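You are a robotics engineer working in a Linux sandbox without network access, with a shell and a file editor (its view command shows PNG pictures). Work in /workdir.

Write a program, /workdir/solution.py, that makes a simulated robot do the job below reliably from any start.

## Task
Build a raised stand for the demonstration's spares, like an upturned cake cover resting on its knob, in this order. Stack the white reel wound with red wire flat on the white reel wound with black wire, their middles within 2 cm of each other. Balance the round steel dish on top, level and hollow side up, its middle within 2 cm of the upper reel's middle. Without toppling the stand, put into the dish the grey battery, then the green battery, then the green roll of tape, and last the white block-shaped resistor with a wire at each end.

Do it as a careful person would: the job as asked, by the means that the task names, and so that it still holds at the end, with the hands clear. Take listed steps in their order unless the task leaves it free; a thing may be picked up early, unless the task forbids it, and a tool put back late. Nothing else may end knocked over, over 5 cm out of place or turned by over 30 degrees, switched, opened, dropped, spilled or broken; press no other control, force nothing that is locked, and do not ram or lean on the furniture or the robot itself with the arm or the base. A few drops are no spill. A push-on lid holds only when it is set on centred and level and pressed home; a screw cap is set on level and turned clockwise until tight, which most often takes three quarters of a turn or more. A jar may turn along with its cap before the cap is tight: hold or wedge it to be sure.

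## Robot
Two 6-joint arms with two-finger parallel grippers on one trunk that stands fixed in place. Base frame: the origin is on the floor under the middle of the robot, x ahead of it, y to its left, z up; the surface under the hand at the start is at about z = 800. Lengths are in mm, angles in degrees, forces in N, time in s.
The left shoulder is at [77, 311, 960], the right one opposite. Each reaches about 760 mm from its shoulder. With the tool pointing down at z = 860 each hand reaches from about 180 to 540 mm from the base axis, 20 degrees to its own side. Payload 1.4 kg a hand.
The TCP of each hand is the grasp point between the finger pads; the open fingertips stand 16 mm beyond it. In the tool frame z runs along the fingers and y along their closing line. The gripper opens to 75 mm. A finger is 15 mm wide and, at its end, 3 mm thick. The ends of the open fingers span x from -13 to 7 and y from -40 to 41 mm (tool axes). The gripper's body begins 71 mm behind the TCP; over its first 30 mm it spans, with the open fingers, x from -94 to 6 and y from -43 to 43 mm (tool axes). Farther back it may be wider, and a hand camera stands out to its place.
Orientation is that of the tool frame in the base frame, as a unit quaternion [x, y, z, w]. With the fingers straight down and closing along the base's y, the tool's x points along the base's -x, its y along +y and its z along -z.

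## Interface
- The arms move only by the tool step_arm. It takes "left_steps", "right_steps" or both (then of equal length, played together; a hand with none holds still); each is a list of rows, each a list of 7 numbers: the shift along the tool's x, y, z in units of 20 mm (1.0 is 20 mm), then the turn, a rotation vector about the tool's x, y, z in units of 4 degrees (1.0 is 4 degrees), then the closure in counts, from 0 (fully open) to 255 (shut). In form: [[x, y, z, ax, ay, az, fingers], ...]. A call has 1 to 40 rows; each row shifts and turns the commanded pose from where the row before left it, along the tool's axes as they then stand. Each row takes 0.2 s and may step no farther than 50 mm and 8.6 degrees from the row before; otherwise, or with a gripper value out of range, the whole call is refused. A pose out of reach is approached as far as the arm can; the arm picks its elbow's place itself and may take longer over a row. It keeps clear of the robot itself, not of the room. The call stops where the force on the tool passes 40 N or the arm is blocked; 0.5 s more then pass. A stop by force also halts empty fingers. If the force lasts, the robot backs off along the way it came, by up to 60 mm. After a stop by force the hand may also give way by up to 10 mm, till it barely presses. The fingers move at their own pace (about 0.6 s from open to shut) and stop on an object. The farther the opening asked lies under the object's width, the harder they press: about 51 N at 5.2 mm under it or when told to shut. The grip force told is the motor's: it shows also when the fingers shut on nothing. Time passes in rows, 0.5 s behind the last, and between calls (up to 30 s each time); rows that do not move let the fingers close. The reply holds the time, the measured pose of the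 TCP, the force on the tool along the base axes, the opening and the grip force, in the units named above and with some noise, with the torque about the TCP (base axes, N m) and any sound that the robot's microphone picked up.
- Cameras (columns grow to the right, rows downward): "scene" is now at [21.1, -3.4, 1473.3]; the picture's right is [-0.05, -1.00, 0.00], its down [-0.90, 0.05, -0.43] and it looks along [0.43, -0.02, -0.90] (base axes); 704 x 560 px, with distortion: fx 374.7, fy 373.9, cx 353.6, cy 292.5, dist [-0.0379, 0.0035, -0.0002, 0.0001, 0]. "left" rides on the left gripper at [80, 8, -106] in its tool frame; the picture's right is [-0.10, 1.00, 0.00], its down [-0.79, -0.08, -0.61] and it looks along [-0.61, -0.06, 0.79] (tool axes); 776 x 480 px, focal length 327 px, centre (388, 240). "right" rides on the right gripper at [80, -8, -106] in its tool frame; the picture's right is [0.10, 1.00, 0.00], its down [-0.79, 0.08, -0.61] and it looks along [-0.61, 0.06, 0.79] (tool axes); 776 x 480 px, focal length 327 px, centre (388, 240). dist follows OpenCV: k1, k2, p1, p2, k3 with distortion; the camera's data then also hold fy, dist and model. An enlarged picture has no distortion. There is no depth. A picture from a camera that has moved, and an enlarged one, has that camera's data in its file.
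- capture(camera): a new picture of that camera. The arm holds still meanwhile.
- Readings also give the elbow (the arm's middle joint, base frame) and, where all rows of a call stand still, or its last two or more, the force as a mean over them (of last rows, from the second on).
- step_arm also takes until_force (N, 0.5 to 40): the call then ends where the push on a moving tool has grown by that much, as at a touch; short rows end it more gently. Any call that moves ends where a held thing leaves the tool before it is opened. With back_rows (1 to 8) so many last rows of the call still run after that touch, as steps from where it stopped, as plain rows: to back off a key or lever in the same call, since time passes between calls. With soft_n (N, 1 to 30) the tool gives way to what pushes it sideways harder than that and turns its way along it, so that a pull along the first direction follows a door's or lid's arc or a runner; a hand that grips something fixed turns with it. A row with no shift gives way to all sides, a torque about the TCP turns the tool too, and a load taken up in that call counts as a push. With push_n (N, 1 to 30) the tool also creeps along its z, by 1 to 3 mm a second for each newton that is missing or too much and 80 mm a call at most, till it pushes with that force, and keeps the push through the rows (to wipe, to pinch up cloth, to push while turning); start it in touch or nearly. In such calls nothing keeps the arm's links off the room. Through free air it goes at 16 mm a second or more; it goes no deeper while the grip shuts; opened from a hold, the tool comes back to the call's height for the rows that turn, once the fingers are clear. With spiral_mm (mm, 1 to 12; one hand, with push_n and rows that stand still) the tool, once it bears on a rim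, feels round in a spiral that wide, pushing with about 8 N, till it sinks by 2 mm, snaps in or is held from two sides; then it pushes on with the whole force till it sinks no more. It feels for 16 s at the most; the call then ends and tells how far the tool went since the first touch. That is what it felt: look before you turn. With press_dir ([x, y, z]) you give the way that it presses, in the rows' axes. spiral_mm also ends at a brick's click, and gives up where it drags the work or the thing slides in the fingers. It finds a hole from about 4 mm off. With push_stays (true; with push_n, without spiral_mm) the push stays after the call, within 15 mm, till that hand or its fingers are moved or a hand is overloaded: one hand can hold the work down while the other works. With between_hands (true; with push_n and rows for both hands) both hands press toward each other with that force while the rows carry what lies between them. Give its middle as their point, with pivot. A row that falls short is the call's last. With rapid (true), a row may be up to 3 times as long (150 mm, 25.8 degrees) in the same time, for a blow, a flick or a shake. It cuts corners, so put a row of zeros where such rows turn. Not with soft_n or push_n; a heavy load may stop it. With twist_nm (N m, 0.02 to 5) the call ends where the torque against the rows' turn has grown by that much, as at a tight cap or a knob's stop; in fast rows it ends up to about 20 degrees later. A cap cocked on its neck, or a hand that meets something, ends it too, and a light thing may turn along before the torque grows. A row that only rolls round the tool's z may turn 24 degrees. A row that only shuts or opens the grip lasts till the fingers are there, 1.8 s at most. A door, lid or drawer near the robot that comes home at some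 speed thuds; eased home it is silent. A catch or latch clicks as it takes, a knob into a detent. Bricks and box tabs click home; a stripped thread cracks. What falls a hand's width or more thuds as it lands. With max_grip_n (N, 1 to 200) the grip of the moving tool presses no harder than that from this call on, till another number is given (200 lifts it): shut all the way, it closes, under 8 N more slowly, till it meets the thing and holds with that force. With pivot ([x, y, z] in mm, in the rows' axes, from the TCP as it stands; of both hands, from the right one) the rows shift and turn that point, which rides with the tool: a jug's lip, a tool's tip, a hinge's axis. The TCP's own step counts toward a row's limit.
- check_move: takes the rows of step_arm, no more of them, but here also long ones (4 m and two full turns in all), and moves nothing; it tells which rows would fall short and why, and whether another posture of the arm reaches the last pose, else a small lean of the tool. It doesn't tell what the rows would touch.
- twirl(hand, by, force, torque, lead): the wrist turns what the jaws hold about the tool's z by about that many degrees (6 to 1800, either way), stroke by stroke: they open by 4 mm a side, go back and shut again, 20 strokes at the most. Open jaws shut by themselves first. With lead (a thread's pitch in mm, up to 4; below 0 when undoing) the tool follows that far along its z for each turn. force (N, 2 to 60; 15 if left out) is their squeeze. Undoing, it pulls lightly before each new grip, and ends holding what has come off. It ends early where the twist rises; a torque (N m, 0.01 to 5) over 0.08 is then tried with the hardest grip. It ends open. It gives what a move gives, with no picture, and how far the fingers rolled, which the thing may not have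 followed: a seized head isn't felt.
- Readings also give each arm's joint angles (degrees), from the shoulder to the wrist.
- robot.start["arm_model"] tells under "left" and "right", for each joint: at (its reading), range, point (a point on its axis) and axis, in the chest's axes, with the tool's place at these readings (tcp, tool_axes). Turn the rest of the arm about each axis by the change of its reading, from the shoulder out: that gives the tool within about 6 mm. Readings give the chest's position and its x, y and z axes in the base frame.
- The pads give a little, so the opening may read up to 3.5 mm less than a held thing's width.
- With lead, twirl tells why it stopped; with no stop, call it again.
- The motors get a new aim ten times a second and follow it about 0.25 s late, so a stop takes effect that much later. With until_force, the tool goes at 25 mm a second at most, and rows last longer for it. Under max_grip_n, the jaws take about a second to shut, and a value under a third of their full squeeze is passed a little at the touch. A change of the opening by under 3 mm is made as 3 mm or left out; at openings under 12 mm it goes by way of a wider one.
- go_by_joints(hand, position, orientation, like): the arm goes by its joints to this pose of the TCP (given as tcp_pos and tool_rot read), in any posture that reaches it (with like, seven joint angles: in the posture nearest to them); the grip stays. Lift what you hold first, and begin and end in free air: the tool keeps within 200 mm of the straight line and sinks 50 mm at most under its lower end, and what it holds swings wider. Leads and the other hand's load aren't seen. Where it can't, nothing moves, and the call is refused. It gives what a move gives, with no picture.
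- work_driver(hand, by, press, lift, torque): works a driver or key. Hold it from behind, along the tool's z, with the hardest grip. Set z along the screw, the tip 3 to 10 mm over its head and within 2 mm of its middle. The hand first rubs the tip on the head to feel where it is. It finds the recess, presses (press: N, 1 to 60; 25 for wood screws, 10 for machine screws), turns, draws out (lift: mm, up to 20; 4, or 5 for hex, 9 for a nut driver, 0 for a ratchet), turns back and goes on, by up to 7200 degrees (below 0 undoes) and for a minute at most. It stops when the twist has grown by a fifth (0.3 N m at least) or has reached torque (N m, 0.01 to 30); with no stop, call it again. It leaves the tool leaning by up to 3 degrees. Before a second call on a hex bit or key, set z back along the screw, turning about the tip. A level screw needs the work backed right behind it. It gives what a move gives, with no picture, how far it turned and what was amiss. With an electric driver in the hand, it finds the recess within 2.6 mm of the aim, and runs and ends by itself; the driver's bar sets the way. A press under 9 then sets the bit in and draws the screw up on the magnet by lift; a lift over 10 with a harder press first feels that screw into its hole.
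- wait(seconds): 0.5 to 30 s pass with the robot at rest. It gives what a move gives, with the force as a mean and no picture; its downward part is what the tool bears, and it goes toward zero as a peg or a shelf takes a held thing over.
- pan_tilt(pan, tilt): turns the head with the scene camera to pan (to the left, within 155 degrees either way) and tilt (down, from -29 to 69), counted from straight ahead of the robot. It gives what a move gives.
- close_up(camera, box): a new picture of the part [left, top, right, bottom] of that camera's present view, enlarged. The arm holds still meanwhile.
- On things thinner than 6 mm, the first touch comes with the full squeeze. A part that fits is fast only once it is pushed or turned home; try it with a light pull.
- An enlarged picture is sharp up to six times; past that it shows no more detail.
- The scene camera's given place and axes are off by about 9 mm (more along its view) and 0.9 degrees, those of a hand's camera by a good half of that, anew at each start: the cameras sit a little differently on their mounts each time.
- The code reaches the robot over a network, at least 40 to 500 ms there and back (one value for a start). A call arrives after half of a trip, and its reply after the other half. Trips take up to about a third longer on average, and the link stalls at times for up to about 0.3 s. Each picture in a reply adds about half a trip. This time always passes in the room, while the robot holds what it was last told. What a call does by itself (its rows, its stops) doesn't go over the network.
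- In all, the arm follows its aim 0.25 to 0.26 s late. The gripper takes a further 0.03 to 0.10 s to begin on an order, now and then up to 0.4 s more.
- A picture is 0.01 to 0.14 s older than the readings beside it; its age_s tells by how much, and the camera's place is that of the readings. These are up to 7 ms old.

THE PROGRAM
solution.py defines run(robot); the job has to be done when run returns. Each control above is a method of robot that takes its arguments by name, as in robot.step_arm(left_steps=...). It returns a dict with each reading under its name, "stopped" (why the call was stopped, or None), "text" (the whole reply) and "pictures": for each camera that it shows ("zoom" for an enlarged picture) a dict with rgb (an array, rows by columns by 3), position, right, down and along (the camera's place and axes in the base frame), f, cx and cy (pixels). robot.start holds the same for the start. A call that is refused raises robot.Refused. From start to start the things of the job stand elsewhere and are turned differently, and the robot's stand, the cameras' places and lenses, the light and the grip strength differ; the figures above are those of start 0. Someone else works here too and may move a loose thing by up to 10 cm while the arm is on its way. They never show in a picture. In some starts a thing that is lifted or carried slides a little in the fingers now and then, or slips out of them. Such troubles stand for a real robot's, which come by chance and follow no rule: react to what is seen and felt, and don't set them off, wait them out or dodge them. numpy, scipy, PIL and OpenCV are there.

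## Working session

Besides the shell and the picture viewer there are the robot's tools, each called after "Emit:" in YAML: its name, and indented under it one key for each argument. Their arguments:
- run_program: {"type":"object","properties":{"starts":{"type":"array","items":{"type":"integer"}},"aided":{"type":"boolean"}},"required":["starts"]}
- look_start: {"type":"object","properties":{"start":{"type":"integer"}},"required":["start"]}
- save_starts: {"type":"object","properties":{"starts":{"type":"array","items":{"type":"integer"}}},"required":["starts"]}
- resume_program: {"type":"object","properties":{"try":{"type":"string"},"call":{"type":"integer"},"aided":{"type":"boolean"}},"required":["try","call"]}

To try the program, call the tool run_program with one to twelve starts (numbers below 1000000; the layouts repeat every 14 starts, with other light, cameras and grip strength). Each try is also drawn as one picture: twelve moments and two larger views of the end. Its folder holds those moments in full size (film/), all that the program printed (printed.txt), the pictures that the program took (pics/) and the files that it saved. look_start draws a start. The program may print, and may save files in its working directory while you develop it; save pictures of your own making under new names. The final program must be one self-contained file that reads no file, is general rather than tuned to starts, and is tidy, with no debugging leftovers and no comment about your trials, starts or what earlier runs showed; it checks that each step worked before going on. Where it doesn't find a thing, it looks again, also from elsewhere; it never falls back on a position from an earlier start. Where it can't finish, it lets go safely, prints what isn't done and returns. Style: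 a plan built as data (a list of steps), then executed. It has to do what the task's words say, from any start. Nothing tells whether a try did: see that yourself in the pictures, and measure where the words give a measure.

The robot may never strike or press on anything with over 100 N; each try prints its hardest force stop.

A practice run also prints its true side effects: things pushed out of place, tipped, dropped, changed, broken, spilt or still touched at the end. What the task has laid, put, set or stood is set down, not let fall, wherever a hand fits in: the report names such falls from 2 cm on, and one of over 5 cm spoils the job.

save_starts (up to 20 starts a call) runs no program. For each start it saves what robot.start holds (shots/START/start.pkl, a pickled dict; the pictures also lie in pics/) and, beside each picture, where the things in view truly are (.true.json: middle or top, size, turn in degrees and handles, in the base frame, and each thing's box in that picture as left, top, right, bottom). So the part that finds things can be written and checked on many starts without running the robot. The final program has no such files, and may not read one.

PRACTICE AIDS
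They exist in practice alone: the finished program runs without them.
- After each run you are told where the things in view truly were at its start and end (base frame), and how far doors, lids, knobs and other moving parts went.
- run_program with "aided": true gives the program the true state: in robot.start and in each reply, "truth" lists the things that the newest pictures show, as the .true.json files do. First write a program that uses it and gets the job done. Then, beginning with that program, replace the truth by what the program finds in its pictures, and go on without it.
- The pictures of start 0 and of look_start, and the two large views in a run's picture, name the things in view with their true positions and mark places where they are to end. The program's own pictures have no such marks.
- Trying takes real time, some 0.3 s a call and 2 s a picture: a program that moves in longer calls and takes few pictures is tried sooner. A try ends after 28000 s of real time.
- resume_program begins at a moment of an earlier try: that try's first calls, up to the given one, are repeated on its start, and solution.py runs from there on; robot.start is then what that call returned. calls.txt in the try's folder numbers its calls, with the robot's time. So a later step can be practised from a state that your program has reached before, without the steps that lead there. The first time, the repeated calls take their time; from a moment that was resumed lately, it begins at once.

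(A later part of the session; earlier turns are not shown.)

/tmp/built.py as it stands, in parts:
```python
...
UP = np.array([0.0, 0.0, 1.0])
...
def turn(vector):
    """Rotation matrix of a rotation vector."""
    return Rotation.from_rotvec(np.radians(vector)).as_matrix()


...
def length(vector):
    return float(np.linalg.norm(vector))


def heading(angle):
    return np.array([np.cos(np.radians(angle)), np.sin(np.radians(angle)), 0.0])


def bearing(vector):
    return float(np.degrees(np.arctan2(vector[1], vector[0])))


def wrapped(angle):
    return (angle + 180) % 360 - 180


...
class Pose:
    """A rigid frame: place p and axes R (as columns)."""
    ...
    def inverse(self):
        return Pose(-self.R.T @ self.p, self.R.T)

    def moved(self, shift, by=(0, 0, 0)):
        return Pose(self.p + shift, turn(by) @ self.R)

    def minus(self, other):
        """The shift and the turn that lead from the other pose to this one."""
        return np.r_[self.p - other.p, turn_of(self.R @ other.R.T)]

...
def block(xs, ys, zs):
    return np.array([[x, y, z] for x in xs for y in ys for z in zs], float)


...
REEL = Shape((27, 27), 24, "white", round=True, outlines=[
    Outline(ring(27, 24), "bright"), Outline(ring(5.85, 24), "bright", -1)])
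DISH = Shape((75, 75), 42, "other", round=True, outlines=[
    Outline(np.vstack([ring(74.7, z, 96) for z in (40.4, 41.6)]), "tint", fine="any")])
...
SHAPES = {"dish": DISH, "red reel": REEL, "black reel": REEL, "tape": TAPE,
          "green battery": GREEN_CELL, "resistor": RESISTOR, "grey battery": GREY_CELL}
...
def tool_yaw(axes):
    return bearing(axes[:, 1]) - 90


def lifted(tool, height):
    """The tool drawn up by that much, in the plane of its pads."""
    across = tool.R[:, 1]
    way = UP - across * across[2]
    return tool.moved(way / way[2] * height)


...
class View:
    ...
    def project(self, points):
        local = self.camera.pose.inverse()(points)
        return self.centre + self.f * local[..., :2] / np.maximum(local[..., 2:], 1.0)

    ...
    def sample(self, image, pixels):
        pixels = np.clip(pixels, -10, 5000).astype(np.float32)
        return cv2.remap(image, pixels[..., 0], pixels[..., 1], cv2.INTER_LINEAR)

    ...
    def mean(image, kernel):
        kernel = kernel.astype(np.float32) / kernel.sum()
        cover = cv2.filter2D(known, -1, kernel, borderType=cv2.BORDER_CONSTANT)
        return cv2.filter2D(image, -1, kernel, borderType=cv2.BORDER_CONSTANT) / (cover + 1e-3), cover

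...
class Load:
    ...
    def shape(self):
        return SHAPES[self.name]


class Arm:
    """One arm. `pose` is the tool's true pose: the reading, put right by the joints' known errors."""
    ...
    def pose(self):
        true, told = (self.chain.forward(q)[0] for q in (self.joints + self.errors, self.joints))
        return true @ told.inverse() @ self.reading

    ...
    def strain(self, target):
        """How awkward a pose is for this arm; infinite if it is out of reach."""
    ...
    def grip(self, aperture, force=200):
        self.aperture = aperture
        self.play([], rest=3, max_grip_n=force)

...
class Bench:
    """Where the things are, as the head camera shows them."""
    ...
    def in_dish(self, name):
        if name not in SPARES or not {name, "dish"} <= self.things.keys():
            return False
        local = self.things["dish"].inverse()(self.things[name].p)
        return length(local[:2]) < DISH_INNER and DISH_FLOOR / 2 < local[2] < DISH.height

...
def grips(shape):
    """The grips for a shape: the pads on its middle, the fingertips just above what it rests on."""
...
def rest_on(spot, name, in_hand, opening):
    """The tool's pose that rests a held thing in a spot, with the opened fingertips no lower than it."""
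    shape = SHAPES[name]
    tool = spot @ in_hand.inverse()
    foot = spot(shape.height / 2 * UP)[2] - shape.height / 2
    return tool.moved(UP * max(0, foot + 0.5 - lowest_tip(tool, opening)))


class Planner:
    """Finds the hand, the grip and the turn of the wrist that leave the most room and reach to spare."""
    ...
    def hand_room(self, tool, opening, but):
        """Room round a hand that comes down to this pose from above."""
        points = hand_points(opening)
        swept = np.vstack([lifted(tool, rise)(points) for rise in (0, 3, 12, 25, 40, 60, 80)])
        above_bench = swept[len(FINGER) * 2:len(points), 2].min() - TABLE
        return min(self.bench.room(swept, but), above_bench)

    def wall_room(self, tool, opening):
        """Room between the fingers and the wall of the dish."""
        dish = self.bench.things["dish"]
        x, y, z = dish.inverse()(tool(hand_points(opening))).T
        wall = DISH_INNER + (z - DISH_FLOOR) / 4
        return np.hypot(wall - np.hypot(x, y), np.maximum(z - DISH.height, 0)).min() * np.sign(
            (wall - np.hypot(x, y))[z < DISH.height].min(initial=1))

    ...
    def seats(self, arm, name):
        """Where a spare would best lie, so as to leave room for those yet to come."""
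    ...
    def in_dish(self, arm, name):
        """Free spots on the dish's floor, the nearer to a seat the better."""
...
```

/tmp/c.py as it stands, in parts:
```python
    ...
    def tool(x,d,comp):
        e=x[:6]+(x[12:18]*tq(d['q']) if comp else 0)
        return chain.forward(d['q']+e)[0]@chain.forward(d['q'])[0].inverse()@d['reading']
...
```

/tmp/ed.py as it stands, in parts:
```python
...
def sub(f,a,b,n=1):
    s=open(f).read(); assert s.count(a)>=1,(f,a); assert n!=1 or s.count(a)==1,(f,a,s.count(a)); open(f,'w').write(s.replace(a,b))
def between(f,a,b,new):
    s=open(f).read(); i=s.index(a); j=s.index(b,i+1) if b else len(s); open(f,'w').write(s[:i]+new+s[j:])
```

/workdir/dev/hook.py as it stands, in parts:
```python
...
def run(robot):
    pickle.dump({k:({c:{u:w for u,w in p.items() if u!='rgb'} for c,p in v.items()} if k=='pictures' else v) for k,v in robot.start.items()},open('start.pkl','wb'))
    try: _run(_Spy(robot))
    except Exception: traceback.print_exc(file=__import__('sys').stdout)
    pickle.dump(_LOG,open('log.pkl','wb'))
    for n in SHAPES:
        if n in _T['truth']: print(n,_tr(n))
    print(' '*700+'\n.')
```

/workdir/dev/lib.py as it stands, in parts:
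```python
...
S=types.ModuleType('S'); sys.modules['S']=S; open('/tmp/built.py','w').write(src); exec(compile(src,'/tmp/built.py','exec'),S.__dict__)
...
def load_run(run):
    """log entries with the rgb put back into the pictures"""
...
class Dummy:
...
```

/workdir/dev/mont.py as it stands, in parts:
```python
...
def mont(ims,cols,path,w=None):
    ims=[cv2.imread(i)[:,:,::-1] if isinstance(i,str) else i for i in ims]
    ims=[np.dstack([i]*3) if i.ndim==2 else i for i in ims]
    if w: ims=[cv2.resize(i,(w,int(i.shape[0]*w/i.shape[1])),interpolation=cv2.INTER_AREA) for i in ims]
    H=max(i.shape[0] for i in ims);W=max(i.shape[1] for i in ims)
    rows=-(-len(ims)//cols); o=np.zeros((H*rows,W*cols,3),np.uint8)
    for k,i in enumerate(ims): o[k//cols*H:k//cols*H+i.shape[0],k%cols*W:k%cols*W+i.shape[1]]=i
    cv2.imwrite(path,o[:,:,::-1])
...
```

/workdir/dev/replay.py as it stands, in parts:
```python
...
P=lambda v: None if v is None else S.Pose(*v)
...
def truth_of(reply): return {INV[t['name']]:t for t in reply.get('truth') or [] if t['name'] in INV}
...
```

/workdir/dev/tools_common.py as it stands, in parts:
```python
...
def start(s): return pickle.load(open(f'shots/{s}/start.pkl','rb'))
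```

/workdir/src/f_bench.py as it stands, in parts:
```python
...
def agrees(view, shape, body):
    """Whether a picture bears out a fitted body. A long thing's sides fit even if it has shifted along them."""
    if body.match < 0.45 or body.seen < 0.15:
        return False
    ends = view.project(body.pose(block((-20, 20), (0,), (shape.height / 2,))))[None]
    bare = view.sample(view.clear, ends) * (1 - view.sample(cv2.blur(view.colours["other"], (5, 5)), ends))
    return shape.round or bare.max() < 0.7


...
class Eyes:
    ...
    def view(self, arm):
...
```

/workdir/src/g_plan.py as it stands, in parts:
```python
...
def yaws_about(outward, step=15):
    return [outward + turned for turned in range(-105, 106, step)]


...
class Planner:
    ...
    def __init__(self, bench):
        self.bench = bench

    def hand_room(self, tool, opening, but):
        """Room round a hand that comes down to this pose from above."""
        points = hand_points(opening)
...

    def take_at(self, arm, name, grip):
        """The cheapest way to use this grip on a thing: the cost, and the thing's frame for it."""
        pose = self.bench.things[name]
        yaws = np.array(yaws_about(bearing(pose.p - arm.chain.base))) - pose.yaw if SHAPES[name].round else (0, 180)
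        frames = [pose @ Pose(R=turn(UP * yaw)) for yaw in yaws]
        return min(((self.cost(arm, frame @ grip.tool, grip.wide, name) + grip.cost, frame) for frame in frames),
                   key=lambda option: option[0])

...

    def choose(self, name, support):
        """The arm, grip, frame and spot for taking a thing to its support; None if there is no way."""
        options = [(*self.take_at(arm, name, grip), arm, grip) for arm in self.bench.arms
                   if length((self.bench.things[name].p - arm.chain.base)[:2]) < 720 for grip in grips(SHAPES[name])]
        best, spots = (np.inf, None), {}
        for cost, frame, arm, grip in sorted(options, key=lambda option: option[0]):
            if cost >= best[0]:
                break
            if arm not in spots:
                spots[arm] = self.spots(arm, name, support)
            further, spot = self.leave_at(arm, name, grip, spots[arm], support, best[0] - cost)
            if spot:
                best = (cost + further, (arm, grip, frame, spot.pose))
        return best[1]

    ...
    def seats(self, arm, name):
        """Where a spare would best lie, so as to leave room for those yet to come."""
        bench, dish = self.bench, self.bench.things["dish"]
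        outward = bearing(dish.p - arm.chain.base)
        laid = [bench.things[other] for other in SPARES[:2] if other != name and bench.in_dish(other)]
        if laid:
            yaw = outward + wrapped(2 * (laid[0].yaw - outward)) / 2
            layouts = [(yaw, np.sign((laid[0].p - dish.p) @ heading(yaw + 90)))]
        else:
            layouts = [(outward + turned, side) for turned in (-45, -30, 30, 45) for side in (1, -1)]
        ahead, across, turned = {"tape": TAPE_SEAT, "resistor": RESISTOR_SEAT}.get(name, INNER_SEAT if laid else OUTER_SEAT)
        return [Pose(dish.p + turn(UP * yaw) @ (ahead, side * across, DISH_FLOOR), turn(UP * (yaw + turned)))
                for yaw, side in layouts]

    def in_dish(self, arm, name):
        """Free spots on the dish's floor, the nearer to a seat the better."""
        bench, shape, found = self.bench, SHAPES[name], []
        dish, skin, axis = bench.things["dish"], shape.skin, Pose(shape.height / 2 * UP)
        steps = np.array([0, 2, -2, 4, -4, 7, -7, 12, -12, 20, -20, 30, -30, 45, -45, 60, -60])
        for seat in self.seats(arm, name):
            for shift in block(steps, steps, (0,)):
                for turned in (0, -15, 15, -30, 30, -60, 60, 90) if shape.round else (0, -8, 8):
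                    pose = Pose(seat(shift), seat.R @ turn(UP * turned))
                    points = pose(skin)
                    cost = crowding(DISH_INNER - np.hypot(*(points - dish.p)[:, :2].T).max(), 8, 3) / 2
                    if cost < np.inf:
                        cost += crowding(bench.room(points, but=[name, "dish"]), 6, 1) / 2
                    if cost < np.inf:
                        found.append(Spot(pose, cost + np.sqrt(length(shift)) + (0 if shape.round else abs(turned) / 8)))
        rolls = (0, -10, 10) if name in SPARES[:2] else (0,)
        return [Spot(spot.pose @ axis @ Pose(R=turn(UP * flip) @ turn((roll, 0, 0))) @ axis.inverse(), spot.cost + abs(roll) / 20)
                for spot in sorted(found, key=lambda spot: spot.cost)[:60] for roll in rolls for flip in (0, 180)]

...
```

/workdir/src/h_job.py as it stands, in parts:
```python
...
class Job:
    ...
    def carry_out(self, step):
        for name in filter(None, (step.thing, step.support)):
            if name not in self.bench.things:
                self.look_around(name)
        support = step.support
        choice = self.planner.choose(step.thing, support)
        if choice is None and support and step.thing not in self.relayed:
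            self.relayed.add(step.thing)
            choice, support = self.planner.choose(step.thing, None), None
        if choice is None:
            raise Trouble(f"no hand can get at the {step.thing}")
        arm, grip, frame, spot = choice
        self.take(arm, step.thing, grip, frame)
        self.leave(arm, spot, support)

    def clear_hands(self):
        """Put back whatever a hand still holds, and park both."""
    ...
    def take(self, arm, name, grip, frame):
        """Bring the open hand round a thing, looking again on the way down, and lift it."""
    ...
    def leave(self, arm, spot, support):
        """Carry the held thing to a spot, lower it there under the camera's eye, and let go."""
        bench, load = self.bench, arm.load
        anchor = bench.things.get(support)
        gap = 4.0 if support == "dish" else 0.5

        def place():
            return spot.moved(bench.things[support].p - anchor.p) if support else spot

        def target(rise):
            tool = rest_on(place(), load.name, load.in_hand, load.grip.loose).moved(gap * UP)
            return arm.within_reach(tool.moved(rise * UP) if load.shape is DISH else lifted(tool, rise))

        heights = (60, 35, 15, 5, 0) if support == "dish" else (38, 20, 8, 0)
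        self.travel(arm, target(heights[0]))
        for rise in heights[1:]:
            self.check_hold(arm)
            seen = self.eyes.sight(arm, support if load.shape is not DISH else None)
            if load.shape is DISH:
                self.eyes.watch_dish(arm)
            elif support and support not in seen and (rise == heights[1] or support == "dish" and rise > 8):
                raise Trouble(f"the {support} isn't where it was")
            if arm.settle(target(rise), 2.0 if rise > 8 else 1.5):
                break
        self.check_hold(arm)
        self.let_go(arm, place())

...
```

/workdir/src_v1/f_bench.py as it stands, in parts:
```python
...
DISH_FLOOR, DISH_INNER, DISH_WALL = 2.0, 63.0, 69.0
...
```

```bash
cd /workdir && sed -n '14,21p;41,51p;66,70p' runs/011_start4/printed.txt | cut -c1-260; grep -h "watch" runs/011_start*/printed.txt | cut -c1-170; ./py dev/replay.py runs/011_start{4,10,3,13} | cut -c1-200; cp /tmp/m1.png /tmp/m2.png; grep -n "close_up" runs/011_start4/calls.txt | sed -n 28,33p | cut -c1-120
```

```text
[36 56s]   grip left (0,) 52.6 moved [ 0.2 -0.2 -0. ] | true [431.0, 256.0, 812.0] tilt 0 yaw -31.0
[38 58s]   sight left None fix [ 0.1  0.3 -0.1  0.  -0.   0.1] [dish:0.8] load 0.87 d[-0.3 -0.  -0.1  0.2 -0.9 -0.1] at [424.5 251.9 834.7] tilt 0.2 | true [427.0, 257.0, 835.0] tilt 1 yaw -31.0
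[38 58s] LEAVE red reel black reel [ 0.  0. 36.] yaw -48 lean 21 side 0 
[40 64s]   sight left black reel fix [ 2.4 -0.3 -4.7  0.4 -0.4  0.4] [black:0.9 grey :0.8 resis:1.0 tape:1.0 green:0.9] load 0.80 d[-0.3  0.   0.3  0.  -0.1 -0.1] at [404.9 -77.  870. ] tilt 0.7 | true [409.0, -74.0, 870.0] tilt 1 yaw -71.0 RELERR [-1.1  1.   
[43 68s]   sight left black reel fix [-0.1 -0.3  0.4  0.   0.  -0.1] [black:0.8 !grey  resis:1.0 tape:1.0 green:0.9] load 0.86 d[ 0.   0.1 -0.1 -0.1  0.  -0.1] at [402.6 -77.6 856.8] tilt 0.3 | true [407.0, -75.0, 856.0] tilt 2 yaw -72.0 RELERR [-1.   0.8  0.8
[50 78s]   sight left black reel fix [-0.6 -0.3 -0.3  0.   0.1 -0.2] [black:0.9 !grey  resis:1.0 tape:1.0 green:0.9] load 0.86 d[-0.2 -0.   0.2  0.1 -0.1 -0. ] at [402.1 -77.9 843.7] tilt 0.1 | true [406.0, -75.0, 843.0] tilt 1 yaw -72.0 RELERR [-0.4  0.4  0.7
[53 83s]   grip left (72,) 71.7 moved [ 0.7 -0.7  1.2] | true [398.0, -81.0, 837.0] tilt 3 yaw -70.0
[66 94s] SURVEY 1.0s
[125 189s]   grip left (0,) 3.1 moved [ 1.  -0.3  0.9] | true [406.0, 113.0, 822.0] tilt 1 yaw -87.0
[127 191s]   sight left None fix [ 0.4  0.5 -0.1  0.1 -0.   0.2] [!red r resis:1.0 !grey ] load 0.85 d[ 4.1 -2.6 -1.9 -0.4 -0.8 -1.7] at [393.6 113.4 844.6] tilt 1.1 | true [395.0, 118.0, 844.0] tilt 1 yaw -87.0
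[127 191s] LEAVE dish red reel [ 0.  0. 45.] yaw -73 lean 19 side 17 
[129 195s]   sight left None fix [ 1.   1.2 -1.3  0.4 -0.1  0.2] [!red r resis:1.0 !grey  !tape !green] load 0.88 d[ 0.5 -1.3 -1.3  0.4  0.2  0.4] at [398.2 -67.8 894.3] tilt 2.8 | true [404.0, -65.0, 891.0] tilt 3 yaw -121.0
[130 195s]   watch 0.03 [0. 0. 0. 0. 0. 0.] [398.2 -67.8 894.3] tilt 2.8 | true [404.0, -65.0, 891.0] tilt 3 yaw -121.0  RELERR [-2.9  1.3  3.3]
[136 203s]   sight left None fix [ 0.   0.4 -0.6  0.2  0.   0. ] [!red r resis:1.0 !grey  !tape !green] load 0.73 d[-0.   0.4  0.7  0.2 -0.2  0.1] at [405.7 -74.8 887.4] tilt 0.4 | true [411.0, -73.0, 884.0] tilt 1 yaw -121.0
[137 203s]   watch 0.02 [0. 0. 0. 0. 0. 0.] [405.7 -74.8 887.4] tilt 0.4 | true [411.0, -73.0, 884.0] tilt 1 yaw -121.0  RELERR [-2.4  2.2  3.4]
[144 214s]   sight left None fix [-0.7 -0.3  0.2 -0.1  0.1 -0.2] [!red r resis:1.0 !grey  !tape !green] load 0.76 d[ 0.1 -0.1 -0.   0.1 -0.  -0.3] at [404.4 -74.7 876.8] tilt 0.3 | true [410.0, -73.0, 875.0] tilt 0 yaw -121.0
[145 214s]   watch 0.07 [0. 0. 0. 0. 0. 0.] [404.4 -74.7 876.8] tilt 0.3 | true [410.0, -73.0, 875.0] tilt 0 yaw -121.0  RELERR [-2.7  2.4  1.8]
[152 225s]   grip left (32,) 32.2 moved [ 5.1 -0.9  2.2] | true [411.0, -74.0, 869.0] tilt 0 yaw -121.0
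[165 237s] SURVEY 1.0s
[206 298s]   map grey battery [ 415.6 -116.9  869. ] yaw 2 tilt 0.0 | true [419.0, -113.0, 869.0] tilt 11 yaw -177.0
[206 298s] CHOOSE ('green battery', 'dish') ('right', 'yaw -95 lean 22 side 0', 'room 61') 0.2s
[208 307s]   sight right green battery fix [ 6.1  2.6  0.3 -0.4 -0.6  0.6] [green:1.0]
[212 312s]   sight right green battery fix [0. 0. 0. 0. 0. 0.] [!green]
Trying to put the green battery into the dish: the green battery isn't where it was
[114 179s]   watch 0.85 [-2.9  2.  -0.5  0.8  0.6 -0. ] [418.1 -24.9 893.6] tilt 3.1 | true [427.0, -20.0, 893.0] tilt 3 yaw 68.0  RELERR [-0.9 -0.5  0.6]
[122 189s]   watch 0.88 [-2.1 -1.7 -0.9  0.2  0.1 -0. ] [420.9 -35.6 885.5] tilt 0.8 | true [430.0, -31.0, 884.0] tilt 1 yaw 68.0  RELERR [-1.  -0.2  1.5]
[127 194s]   watch 0.83 [ 0.9  0.9  1.1  0.  -0.3 -0. ] [424.5 -34.4 878.4] tilt 0.5 | true [433.0, -30.0, 877.0] tilt 1 yaw 67.0  RELERR [-0.4 -0.   1.4]
[123 155s]   watch 0.80 [ 3.3  4.3  1.8  0.9  0.6 -0. ] [420.   39.2 898.7] tilt 3.4 | true [420.0, 41.0, 897.0] tilt 4 yaw 77.0  RELERR [-1.  -0.4  1.7]
[129 160s]   watch 0.82 [-0.6 -0.   0.4  0.3 -0.  -0. ] [417.9  22.9 889.1] tilt 0.6 | true [418.0, 25.0, 887.0] tilt 0 yaw 78.0  RELERR [-1.  -0.7  2.1]
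[136 167s]   watch 0.82 [-0.7 -1.5  0.3 -0.1 -0.1  0. ] [417.5  24.3 878.5] tilt 0.2 | true [418.0, 26.0, 877.0] tilt 1 yaw 77.0  RELERR [-1.4 -0.3  1.5]
[166 194s]   watch 0.03 [0. 0. 0. 0. 0. 0.] [473.4 -30.5 895.6] tilt 2.8 | true [479.0, -13.0, 893.0] tilt 3 yaw -146.0  RELERR [-4.3 -4.6  2.6]
[174 202s]   watch 0.04 [0. 0. 0. 0. 0. 0.] [483.9 -38.  888.6] tilt 0.2 | true [488.0, -20.0, 885.0] tilt 1 yaw -148.0  RELERR [-2.8 -5.1  3.6]
[178 205s]   watch 0.03 [0. 0. 0. 0. 0. 0.] [483.6 -37.5 877.8] tilt 0.1 | true [488.0, -20.0, 874.0] tilt 1 yaw -148.0  RELERR [-3.2 -4.5  3.8]
[128 160s]   watch 0.78 [ 1.9  8.8  2.7 -0.   0.4 -0. ] [452.5  63.1 897.2] tilt 2.7 | true [439.0, 51.0, 898.0] tilt 3 yaw -109.0  RELERR [ 0.2  0.3 -0.8]
[136 168s]   watch 0.80 [-1.   0.8  0.8  0.2  0.3 -0. ] [446.3  46.1 887.3] tilt 1.0 | true [433.0, 34.0, 887.0] tilt 1 yaw -109.0  RELERR [0.1 0.3 0.3]
[140 171s]   watch 0.82 [-1.4 -0.2  0.4 -0.1 -0.1  0. ] [449.1  45.  879. ] tilt 0.2 | true [436.0, 33.0, 878.0] tilt 0 yaw -109.0  RELERR [-0.2  0.2  1. ]
[130 195s]   watch 0.03 [0. 0. 0. 0. 0. 0.] [398.2 -67.8 894.3] tilt 2.8 | true [404.0, -65.0, 891.0] tilt 3 yaw -121.0  RELERR [-2.9  1.3  3.3]
[137 203s]   watch 0.02 [0. 0. 0. 0. 0. 0.] [405.7 -74.8 887.4] tilt 0.4 | true [411.0, -73.0, 884.0] tilt 1 yaw -121.0  RELERR [-2.4  2.2  3.4]
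[145 214s]   watch 0.07 [0. 0. 0. 0. 0. 0.] [404.4 -74.7 876.8] tilt 0.3 | true [410.0, -73.0, 875.0] tilt 0 yaw -121.0  RELERR [-2.7  2.4  1.8]
[87 96s]   watch 0.85 [-3.1 -0.2  0.4  0.9  0.4 -0. ] [399.6 -57.8 894.1] tilt 3.2 | true [402.0, -56.0, 893.0] tilt 3 yaw -96.0  RELERR [-0.9 -0.   1.1]
[95 102s]   watch 0.82 [-0.6 -0.2  0.   0.2  0.1 -0. ] [404.4 -68.4 890.2] tilt 0.3 | true [407.0, -67.0, 888.0] tilt 0 yaw -95.0  RELERR [-1.1  0.4  2.2]
[103 109s]   watch 0.81 [ 0.1 -0.2  0.5 -0.1 -0.  -0. ] [406.2 -68.7 880.1] tilt 0.4 | true [409.0, -67.0, 878.0] tilt 1 yaw -94.0  RELERR [-1.3  0.1  2.1]
011_start4/pics/248_right.png green battery [('green battery', '1.00 1.00')] {}
runs/011_start4 57 sights
011_start10/pics/048_left.png black reel [('green battery', '0.97 1.00')] {'black reel': '0.96', 'resistor': '1.00', 'grey battery': '0.87'}
011_start10/pics/239_right.png green battery [('green battery', '1.00 1.00')] {'tape': '1.00'}
runs/011_start10 57 sights
011_start3/pics/367_left.png resistor [('resistor', '0.17 1.00')] {}
runs/011_start3 55 sights
runs/011_start13 62 sights
107:107 158.7 s close_up
108:108 159.5 s close_up
130:130 196.3 s close_up
137:137 205.2 s close_up
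145:145 215.1 s close_up
157:157 237.4 s close_up
```

```bash
cd /workdir && cat > /tmp/d.py <<'EOF'
from replay import *
L=[x for x in load_run('runs/011_start4') if x[0] not in('state','map')]
for i in range(44,57):
    c,a,r=L[i]
    if c=='step_arm':
        rows=np.array(a['left_steps']); print(i+1,len(rows),'sum',rows[:,:3].sum(0)*20,'pos',r['left_tcp_pos'],'F',r['left_ft_force'],r['left_gripper_width'],{n:t['centre'] for n,t in truth_of(r).items() if 'reel' in n},list(r.get('pictures',{})))
    else: print(i+1,c,{n:t['centre'] for n,t in truth_of(r).items() if 'reel' in n})
ims=[L[129][2]['pictures']['zoom']['rgb'],L[144][2]['pictures']['zoom']['rgb']]
L=[x for x in load_run('runs/011_start13') if x[0] not in('state','map')]
ims+=[L[177][2]['pictures']['zoom']['rgb']]
ims+=['runs/011_start4/pics/248_right.png','runs/011_start10/pics/239_right.png','runs/011_start3/pics/367_left.png']
mont(ims,3,'/tmp/m1.png',640)
EOF
./py /tmp/d.py
```

```text
45 2 sum [2.17 0.36 1.9 ] pos [399.6, -63.8, 846.5] F [4.1, -3.5, 0.9] 52.6 {'red reel': [404.0, -73.0, 837.0], 'black reel': [406.0, -73.0, 812.0]} []
46 2 sum [-4.19  0.5  -4.55] pos [400.8, -64.1, 848.8] F [2.2, -3.0, -0.3] 52.6 {'red reel': [405.0, -74.0, 839.0], 'black reel': [406.0, -73.0, 812.0]} []
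47 2 sum [-2.66 -0.   -2.91] pos [400.8, -64.4, 849.3] F [-0.9, 1.3, -0.9] 52.6 {'red reel': [404.0, -73.0, 839.0], 'black reel': [406.0, -73.0, 812.0]} []
48 2 sum [-2.35  0.19 -2.55] pos [403.3, -66.8, 854.4] F [0.1, -0.4, -0.8] 52.6 {'red reel': [407.0, -76.0, 845.0], 'black reel': [406.0, -73.0, 812.0]} []
49 2 sum [2.06 0.27 0.59] pos [402.1, -66.2, 852.5] F [3.3, -3.4, 0.3] 52.6 {'red reel': [406.0, -75.0, 843.0], 'black reel': [406.0, -73.0, 812.0]} []
50 capture {'red reel': [406.0, -75.0, 843.0], 'black reel': [406.0, -73.0, 812.0]}
51 2 sum [2.82 1.4  5.7 ] pos [401.5, -64.6, 846.5] F [2.5, -3.7, 0.0] 52.6 {'red reel': [405.0, -74.0, 837.0], 'black reel': [406.0, -73.0, 812.0]} []
52 2 sum [-0.3   0.6   1.26] pos [401.8, -64.4, 846.5] F [0.0, 1.1, -1.0] 52.6 {'red reel': [405.0, -74.0, 837.0], 'black reel': [406.0, -73.0, 812.0]} []
53 3 sum [0. 0. 0.] pos [402.5, -65.1, 847.7] F [-3.4, 2.7, -0.6] 71.7 {'red reel': [398.0, -81.0, 837.0], 'black reel': [406.0, -73.0, 812.0]} []
54 5 sum [-10.51  -0.97 -28.08] pos [402.1, -64.8, 870.5] F [-0.5, -0.1, -1.3] 71.7 {'red reel': [408.0, -71.0, 836.0], 'black reel': [412.0, -67.0, 812.0]} []
55 5 sum [ -9.74  -3.48 -33.88] pos [401.1, -65.6, 914.6] F [-6.2, 5.8, -2.5] 71.7 {'red reel': [408.0, -71.0, 836.0], 'black reel': [412.0, -67.0, 812.0]} []
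56 4 sum [-14.18  -2.8  -41.5 ] pos [400.8, -65.1, 963.1] F [-3.9, 4.8, -2.0] 71.7 {'red reel': [408.0, -71.0, 836.0], 'black reel': [412.0, -67.0, 812.0]} []
57 21 sum [ 123.21  544.29 -109.94] pos [215.8, 546.7, 1003.1] F [-1.2, -3.3, -1.7] 74.8 {'red reel': [408.0, -71.0, 836.0], 'black reel': [412.0, -67.0, 812.0]} []
```

View /tmp/m1.png

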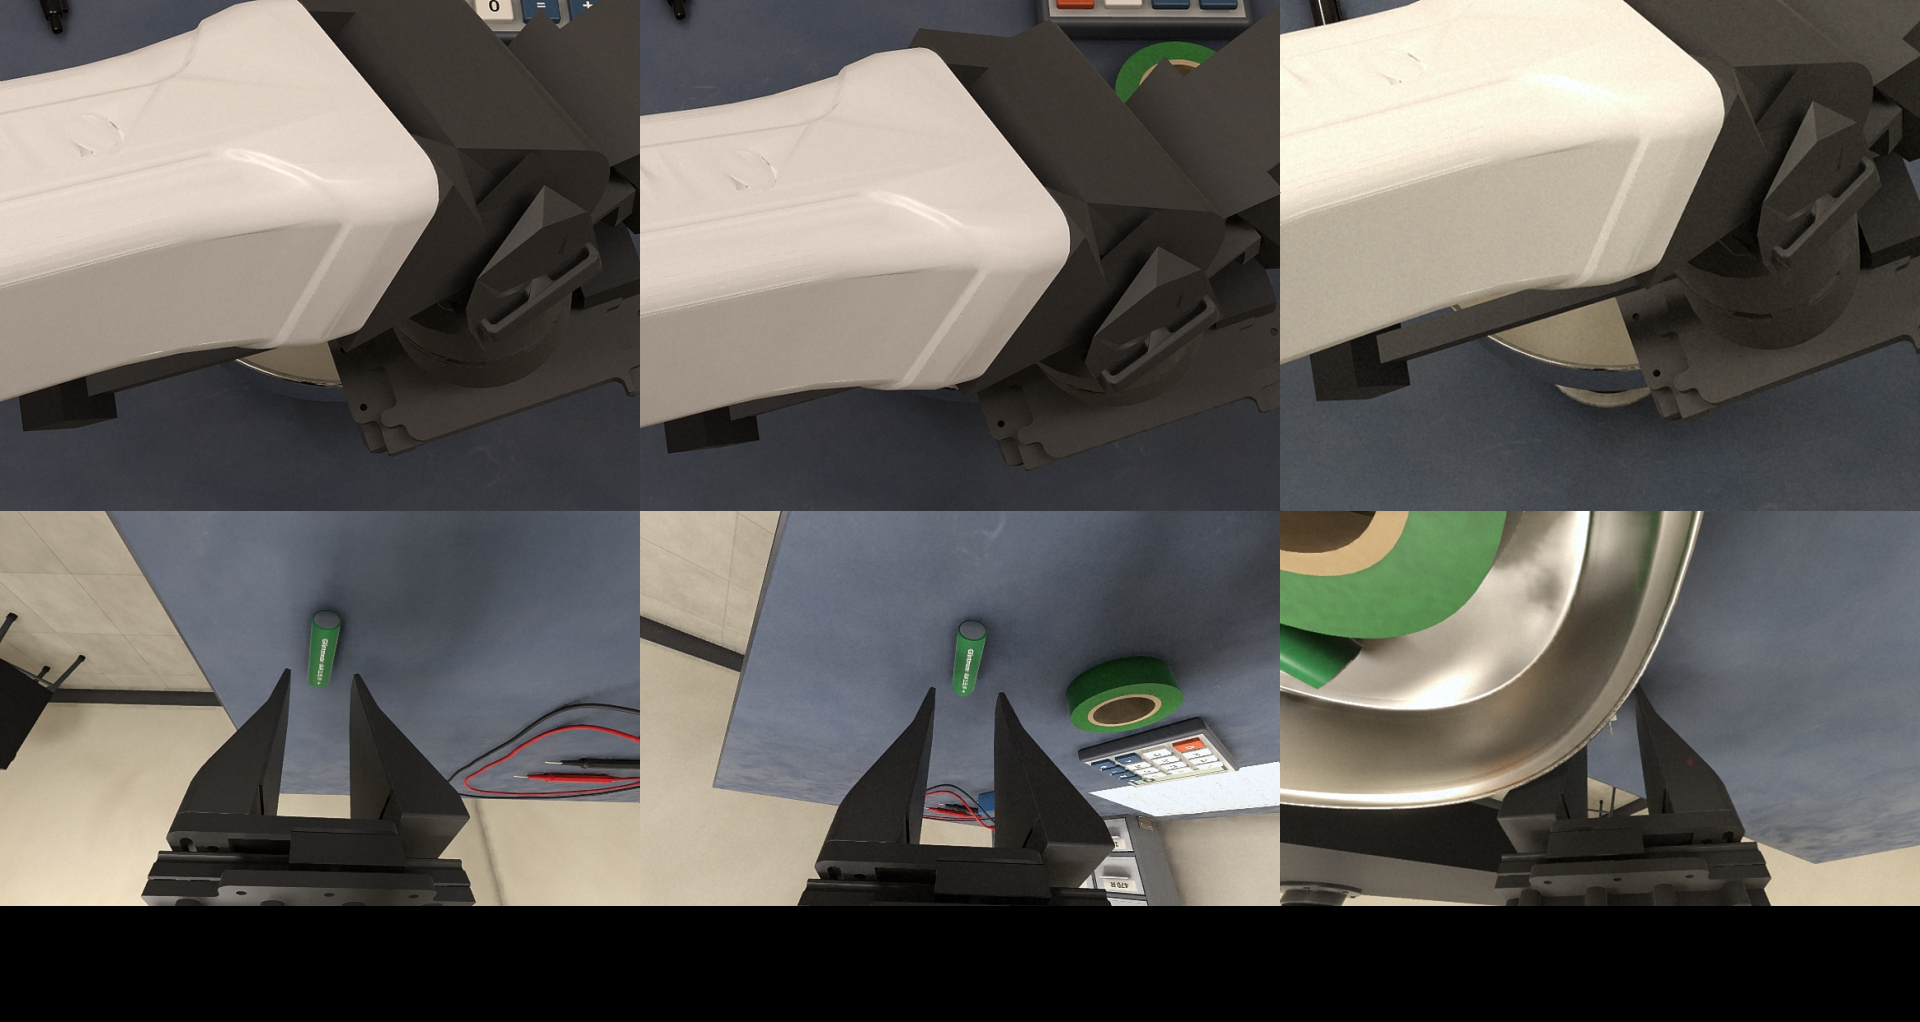

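```bash
cd /workdir && cat > /tmp/d.py <<'EOF'
from replay import *
run='runs/011_start10'
L=load_run(run); st=pickle.load(open(f'{run}/start.pkl','rb'))
maps=[r for c,a,r in L if c=='map']; m=maps[-2]
arms=[S.Arm(Dummy(st),s) for s in('left','right')]
b=S.Bench.__new__(S.Bench); b.arms=arms; b.things={n:P(v) for n,v in m['things'].items()}; b.clutter=np.zeros((0,2))
d=b.things['dish']
for n,p in b.things.items(): print(n,p.p-d.p,round(p.yaw))
Pl=S.Planner(b)
for arm in arms:
    sp=Pl.in_dish(arm,'resistor'); print(arm.side,len(sp),[s.p-d.p for s in Pl.seats(arm,'resistor')])
    for s in sp[:6]:
        for g in list(S.grips(S.RESISTOR))[:12]:
            t=S.rest_on(s.pose,'resistor',g.tool.inverse(),g.loose)
            if abs(S.wrapped(S.tool_yaw(t.R)))<100 and s in sp[:2]: print(s.pose.p-d.p,round(s.cost,1),round(S.tool_yaw(t.R)),round(g.cost,1),'wall',round(Pl.wall_room(t,g.loose),1),'room',round(Pl.hand_room(t,10,['resistor','dish']),1),round(arm.strain(t.moved(12*S.UP)),1),round(arm.strain(t.moved(45*S.UP)),1))
EOF
./py /tmp/d.py
```

```text
dish [0. 0. 0.] -23
red reel [ -1.9   -0.03 -24.  ] -37
black reel [ -3.83   3.94 -48.  ] 0
tape [24.82 -0.92 14.  ] 0
green battery [-14.26  10.57  14.  ] 73
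resistor [ 61.51 242.45 -48.  ] -3
grey battery [-38.9   18.69  14.  ] 73
left 0 [array([10.35, 33.43, 14.  ])]
right 82 [array([-10.35, -33.43,  14.  ])]
[-10.35 -33.43  14.  ] 0.3 -17 0.8 wall 16.6 room 2.1 0.6 1.4
[-10.35 -33.43  14.  ] 0.3 -17 0.3 wall 16.3 room 2.5 0.7 0.7
[-10.35 -33.43  14.  ] 0.3 -17 0.2 wall 14.7 room 3.6 0.7 0.7
[-10.35 -33.43  14.  ] 0.3 -17 0.7 wall 12.6 room 5.2 0.7 0.7
[-10.35 -33.43  14.  ] 0.3 -17 1.2 wall 10.3 room 5.2 0.7 0.7
[-10.35 -33.43  14.  ] 0.3 -17 1.7 wall -6.9 room 4.9 0.7 0.7
```

```bash
cd /workdir && ./py - <<'EOF'
from ed import *
f='src/g_plan.py'
sub(f,'''        self.bench = bench

    def hand_room''','''        self.bench = bench
        self.failed = []

    def hand_room''')
between(f,'    def take_at(self, arm, name, grip):','    def choose(','''    def blindness(self, arm, tool, name):
        """The cost of having the dish between the hand's camera and the thing that it goes for."""
        things = self.bench.things
        if name == "dish" or "dish" not in things:
            return 0
        points, rim = things[name](SHAPES[name].hull), things["dish"](DISH.height * UP)
        hidden = 0
        for rise in (65, 25, 0):
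            rays = lifted(tool, rise)(arm.mount.p) - points
            gaps = [np.hypot(*(points + rays * ((z - points[:, 2]) / rays[:, 2])[:, None] - rim)[:, :2].T) - radius
                    for z, radius in ((rim[2], DISH.reach), (rim[2] - 32, DISH_INNER))]
            hidden = max(hidden, np.mean(np.min(gaps, 0) < 4))
        return 12 * hidden if hidden < 0.6 else np.inf

    def take_cost(self, arm, name, grip, frame):
        tool = frame @ grip.tool
        cost = grip.cost + self.cost(arm, tool, grip.wide, name)
        if cost < np.inf:
            cost += self.blindness(arm, tool, name)
            cost += 3 * sum(side == arm.side and length(tool.minus(tried)) < 30 for side, tried in self.failed)
        return cost

    def take_at(self, arm, name, grip):
        """The cheapest way to use this grip on a thing: the cost, and the thing's frame for it."""
        pose = self.bench.things[name]
        yaws = np.array(yaws_about(bearing(pose.p - arm.chain.base))) - pose.yaw if SHAPES[name].round else (0, 180)
        frames = [pose @ Pose(R=turn(UP * yaw)) for yaw in yaws]
        return min(((self.take_cost(arm, name, grip, frame), frame) for frame in frames), key=lambda option: option[0])

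    def leave_at(self, arm, name, grip, spots, support, limit=np.inf):
        """The cheapest of the spots for a thing held with this grip, if any costs less than the limit."""
        best = (limit, None)
        for spot in sorted(spots, key=lambda spot: spot.cost):
            if spot.cost >= best[0]:
                break
            tool = rest_on(spot.pose, name, grip.tool.inverse(), grip.loose)
            cost = spot.cost + self.cost(arm, tool, grip.loose, name, support == "dish")
            if name == "dish":
                # On the near side of the dish, the hand would hide it from the head camera.
                cost += 4 * max(0, 0.2 - heading(bearing(tool.p - spot.pose.p)) @ heading(bearing(spot.pose.p)))
            best = min(best, (cost, spot), key=lambda option: option[0])
        return best

''')
sub(f,'''            yaw = outward + wrapped(2 * (laid[0].yaw - outward)) / 2
            layouts = [(yaw, np.sign((laid[0].p - dish.p) @ heading(yaw + 90)))]''','''            offset = sum(pose.p - dish.p for pose in laid)
            yaw = laid[0].yaw + (180 if offset @ heading(laid[0].yaw) < 0 else 0)
            layouts = [(yaw, np.sign(offset @ heading(yaw + 90)))]''')
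sub(f,'45, -45, 60, -60])','45, -45, 60, -60, 70, -70])')
f='src/f_bench.py'
sub(f,'''    ends = view.project(body.pose(block((-20, 20), (0,), (shape.height / 2,))))[None]
    bare = view.sample(view.clear, ends) * (1 - view.sample(cv2.blur(view.colours["other"], (5, 5)), ends))
    return shape.round or bare.max() < 0.7''','''    ends = view.project(body.pose(block((-21, -19, -17, 17, 19, 21), (-2, 0, 2), (shape.height - 1,)))).reshape(2, -1, 2)
    bare = view.sample(view.clear, ends) * (1 - view.sample(view.colours["other"], ends))
    return shape.round or bare.mean(1).max() < 0.85''')
f='src/h_job.py'
sub(f,'''        self.take(arm, step.thing, grip, frame)
''','''        self.planner.failed.append((arm.side, frame @ grip.tool))
        self.take(arm, step.thing, grip, frame)
''')
sub(f,'''        self.leave(arm, spot, support)

    def clear_hands''','''        self.leave(arm, spot, support)

    def clear_hands''')
sub(f,'gap = 4.0 if support == "dish" else 0.5','gap = 4.0 if support == "dish" else -1.5 if load.shape is REEL else 0.5')
EOF
sed -i 's/self\.failed/self.tried/g; s/planner\.failed/planner.tried/; s/for side, tried in self.tried/for side, before in self.tried/; s/tool.minus(tried)/tool.minus(before)/' src/*.py; grep -n "tried" src/*.py
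./py dev/replay.py runs/011_start* runs/009_start{0,2} | cut -c1-150 | grep -v "'tape', '0.[0-3]"; ./py dev/plan_test.py 0 1 2 3 4 5 6 7 8 9 10 11 12 13 | cut -c1-190 | grep -E "start|NONE|None|^   dish"
```

```text
src/g_plan.py:76:        self.tried = []
src/g_plan.py:127:            cost += 3 * sum(side == arm.side and length(tool.minus(before)) < 30 for side, before in self.tried)
src/h_job.py:74:        self.planner.tried.append((arm.side, frame @ grip.tool))
runs/011_start1 46 sights
runs/011_start10 57 sights
runs/011_start13 62 sights
011_start3/pics/367_left.png resistor [('resistor', '0.17 1.00')] {}
runs/011_start3 55 sights
runs/011_start4 57 sights
011_start5/pics/023_left.png red reel [('red reel', '0.00 1.00')] {'dish': '0.95'}
runs/011_start5 45 sights
runs/009_start0 48 sights
009_start2/pics/161_right.png grey battery [('grey battery', '0.00 1.00')] {'green battery': '1.00'}
runs/009_start2 56 sights
start 0 stand [454.   7. 800.] missing {'grey battery'}
   dish          >red reel   left  take y -16 l 21 s-17 room  69 strain 0.0| leave y -28 l 21 s-17 strain 0.0 0.5s
start 1 stand [430. -30. 800.] missing set()
   tape          >None       right take y  23 l 22 s -0 room  22 strain 0.0| leave y  14 l 22 s -0 strain 0.0 0.7s
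   resistor      >None       right take y  83 l 22 s  0 room  20 strain 0.5| leave y  24 l 22 s -0 strain 0.0 0.4s
   dish          >red reel   left  take y -17 l 21 s-17 room  69 strain 0.0| leave y -33 l 21 s-17 strain 0.0 0.5s
start 2 stand [398.  -4. 800.] missing set()
   dish          >red reel   left  take y -17 l 21 s-17 room  69 strain 0.0| leave y -33 l 21 s-17 strain 0.0 0.5s
start 3 stand [438.  35. 800.] missing set()
   tape          >None       left  take y -47 l 28 s -0 room  14 strain 0.8| leave y  -1 l 28 s -0 strain 0.0 0.9s
   dish          >red reel   left  take y -11 l 21 s-17 room  39 strain 0.0| leave y -26 l 21 s-17 strain 0.0 0.5s
start 4 stand [406. -73. 800.] missing set()
   grey battery  >None       right take y  15 l 22 s -0 room  16 strain 0.0| leave y   9 l 22 s  0 strain 0.0 0.3s
   dish          >red reel   left  take y -20 l 21 s-17 room  69 strain 0.0| leave y -38 l 21 s-17 strain 0.0 0.5s
start 5 stand [406. -65. 800.] missing set()
   dish          >red reel   left  take y -18 l 21 s-17 room  69 strain 0.0| leave y -38 l 21 s-17 strain 0.0 0.5s
start 6 stand [387. -94. 800.] missing set()
   resistor      >None       right take y   5 l 22 s  0 room  49 strain 0.0| leave y   9 l 22 s -0 strain 0.0 0.3s
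   dish          >red reel   right take y  37 l 21 s 17 room  25 strain 0.0| leave y  24 l 21 s 17 strain 0.0 0.6s
start 7 stand [391.  14. 800.] missing set()
   resistor      >None       left  take y -35 l 22 s -0 room  54 strain 0.1| leave y  -4 l 22 s  0 strain 0.0 0.4s
   dish          >red reel   left  take y -14 l 21 s-17 room  50 strain 0.0| leave y -32 l 21 s-17 strain 0.0 0.5s
start 8 stand [402. -25. 800.] missing set()
   resistor      >None       right take y  72 l 22 s -0 room  38 strain 0.3| leave y   0 l 22 s -0 strain 0.0 0.4s
   dish          >red reel   left  take y -15 l 21 s-17 room  69 strain 0.0| leave y -35 l 21 s-17 strain 0.0 0.5s
start 9 stand [459. -34. 800.] missing set()
   dish          >red reel   right take y  28 l 21 s 17 room  29 strain 0.1| leave y  25 l 21 s 17 strain 0.0 0.6s
start 10 stand [417.  29. 800.] missing set()
   resistor      >None       left  take y  16 l 22 s  0 room  16 strain 0.8| leave y  -5 l 22 s  0 strain 0.0 0.4s
   dish          >red reel   left  take y -13 l 21 s-17 room  52 strain 0.0| leave y -29 l 21 s-17 strain 0.0 0.5s
start 11 stand [388.   3. 800.] missing set()
   dish          >red reel   left  take y -17 l 21 s-17 room  69 strain 0.0| leave y -34 l 21 s-17 strain 0.0 0.5s
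start 12 stand [366. -50. 800.] missing {'grey battery'}
   dish          >red reel   left  take y -19 l 21 s-17 room  69 strain 0.0| leave y -40 l 21 s-17 strain 0.0 0.5s
start 13 stand [483. -22. 800.] missing set()
   tape          >None       right take y  20 l 22 s  0 room  36 strain 0.0| leave y  14 l 22 s -0 strain 0.0 0.7s
   resistor      >None       right take y  96 l 22 s  0 room  17 strain 0.9| leave y  25 l 22 s -0 strain 0.0 0.3s
   dish          >red reel   left  take y  -8 l 21 s-17 room  69 strain 0.0| leave y -14 l 21 s-17 strain 0.1 0.6s
```

```bash
cd /workdir && sed -i "s/print(' '\*700+/print(' '*1100+/" dev/hook.py && ./build && cat > dev/sum.sh <<'EOF'
#!/bin/bash
for d in "$@"; do echo "== $d"; grep -E "Trying|TOUCH|SOUND|STOP|MISSING|Traceback|Error|Not done|LEAVE.* None|watch 0\.[0-4]" $d/printed.txt | cut -c1-${W:-150} | head -${N:-12}; done
EOF
chmod +x dev/sum.sh
```

```text
1639 solution.py
```

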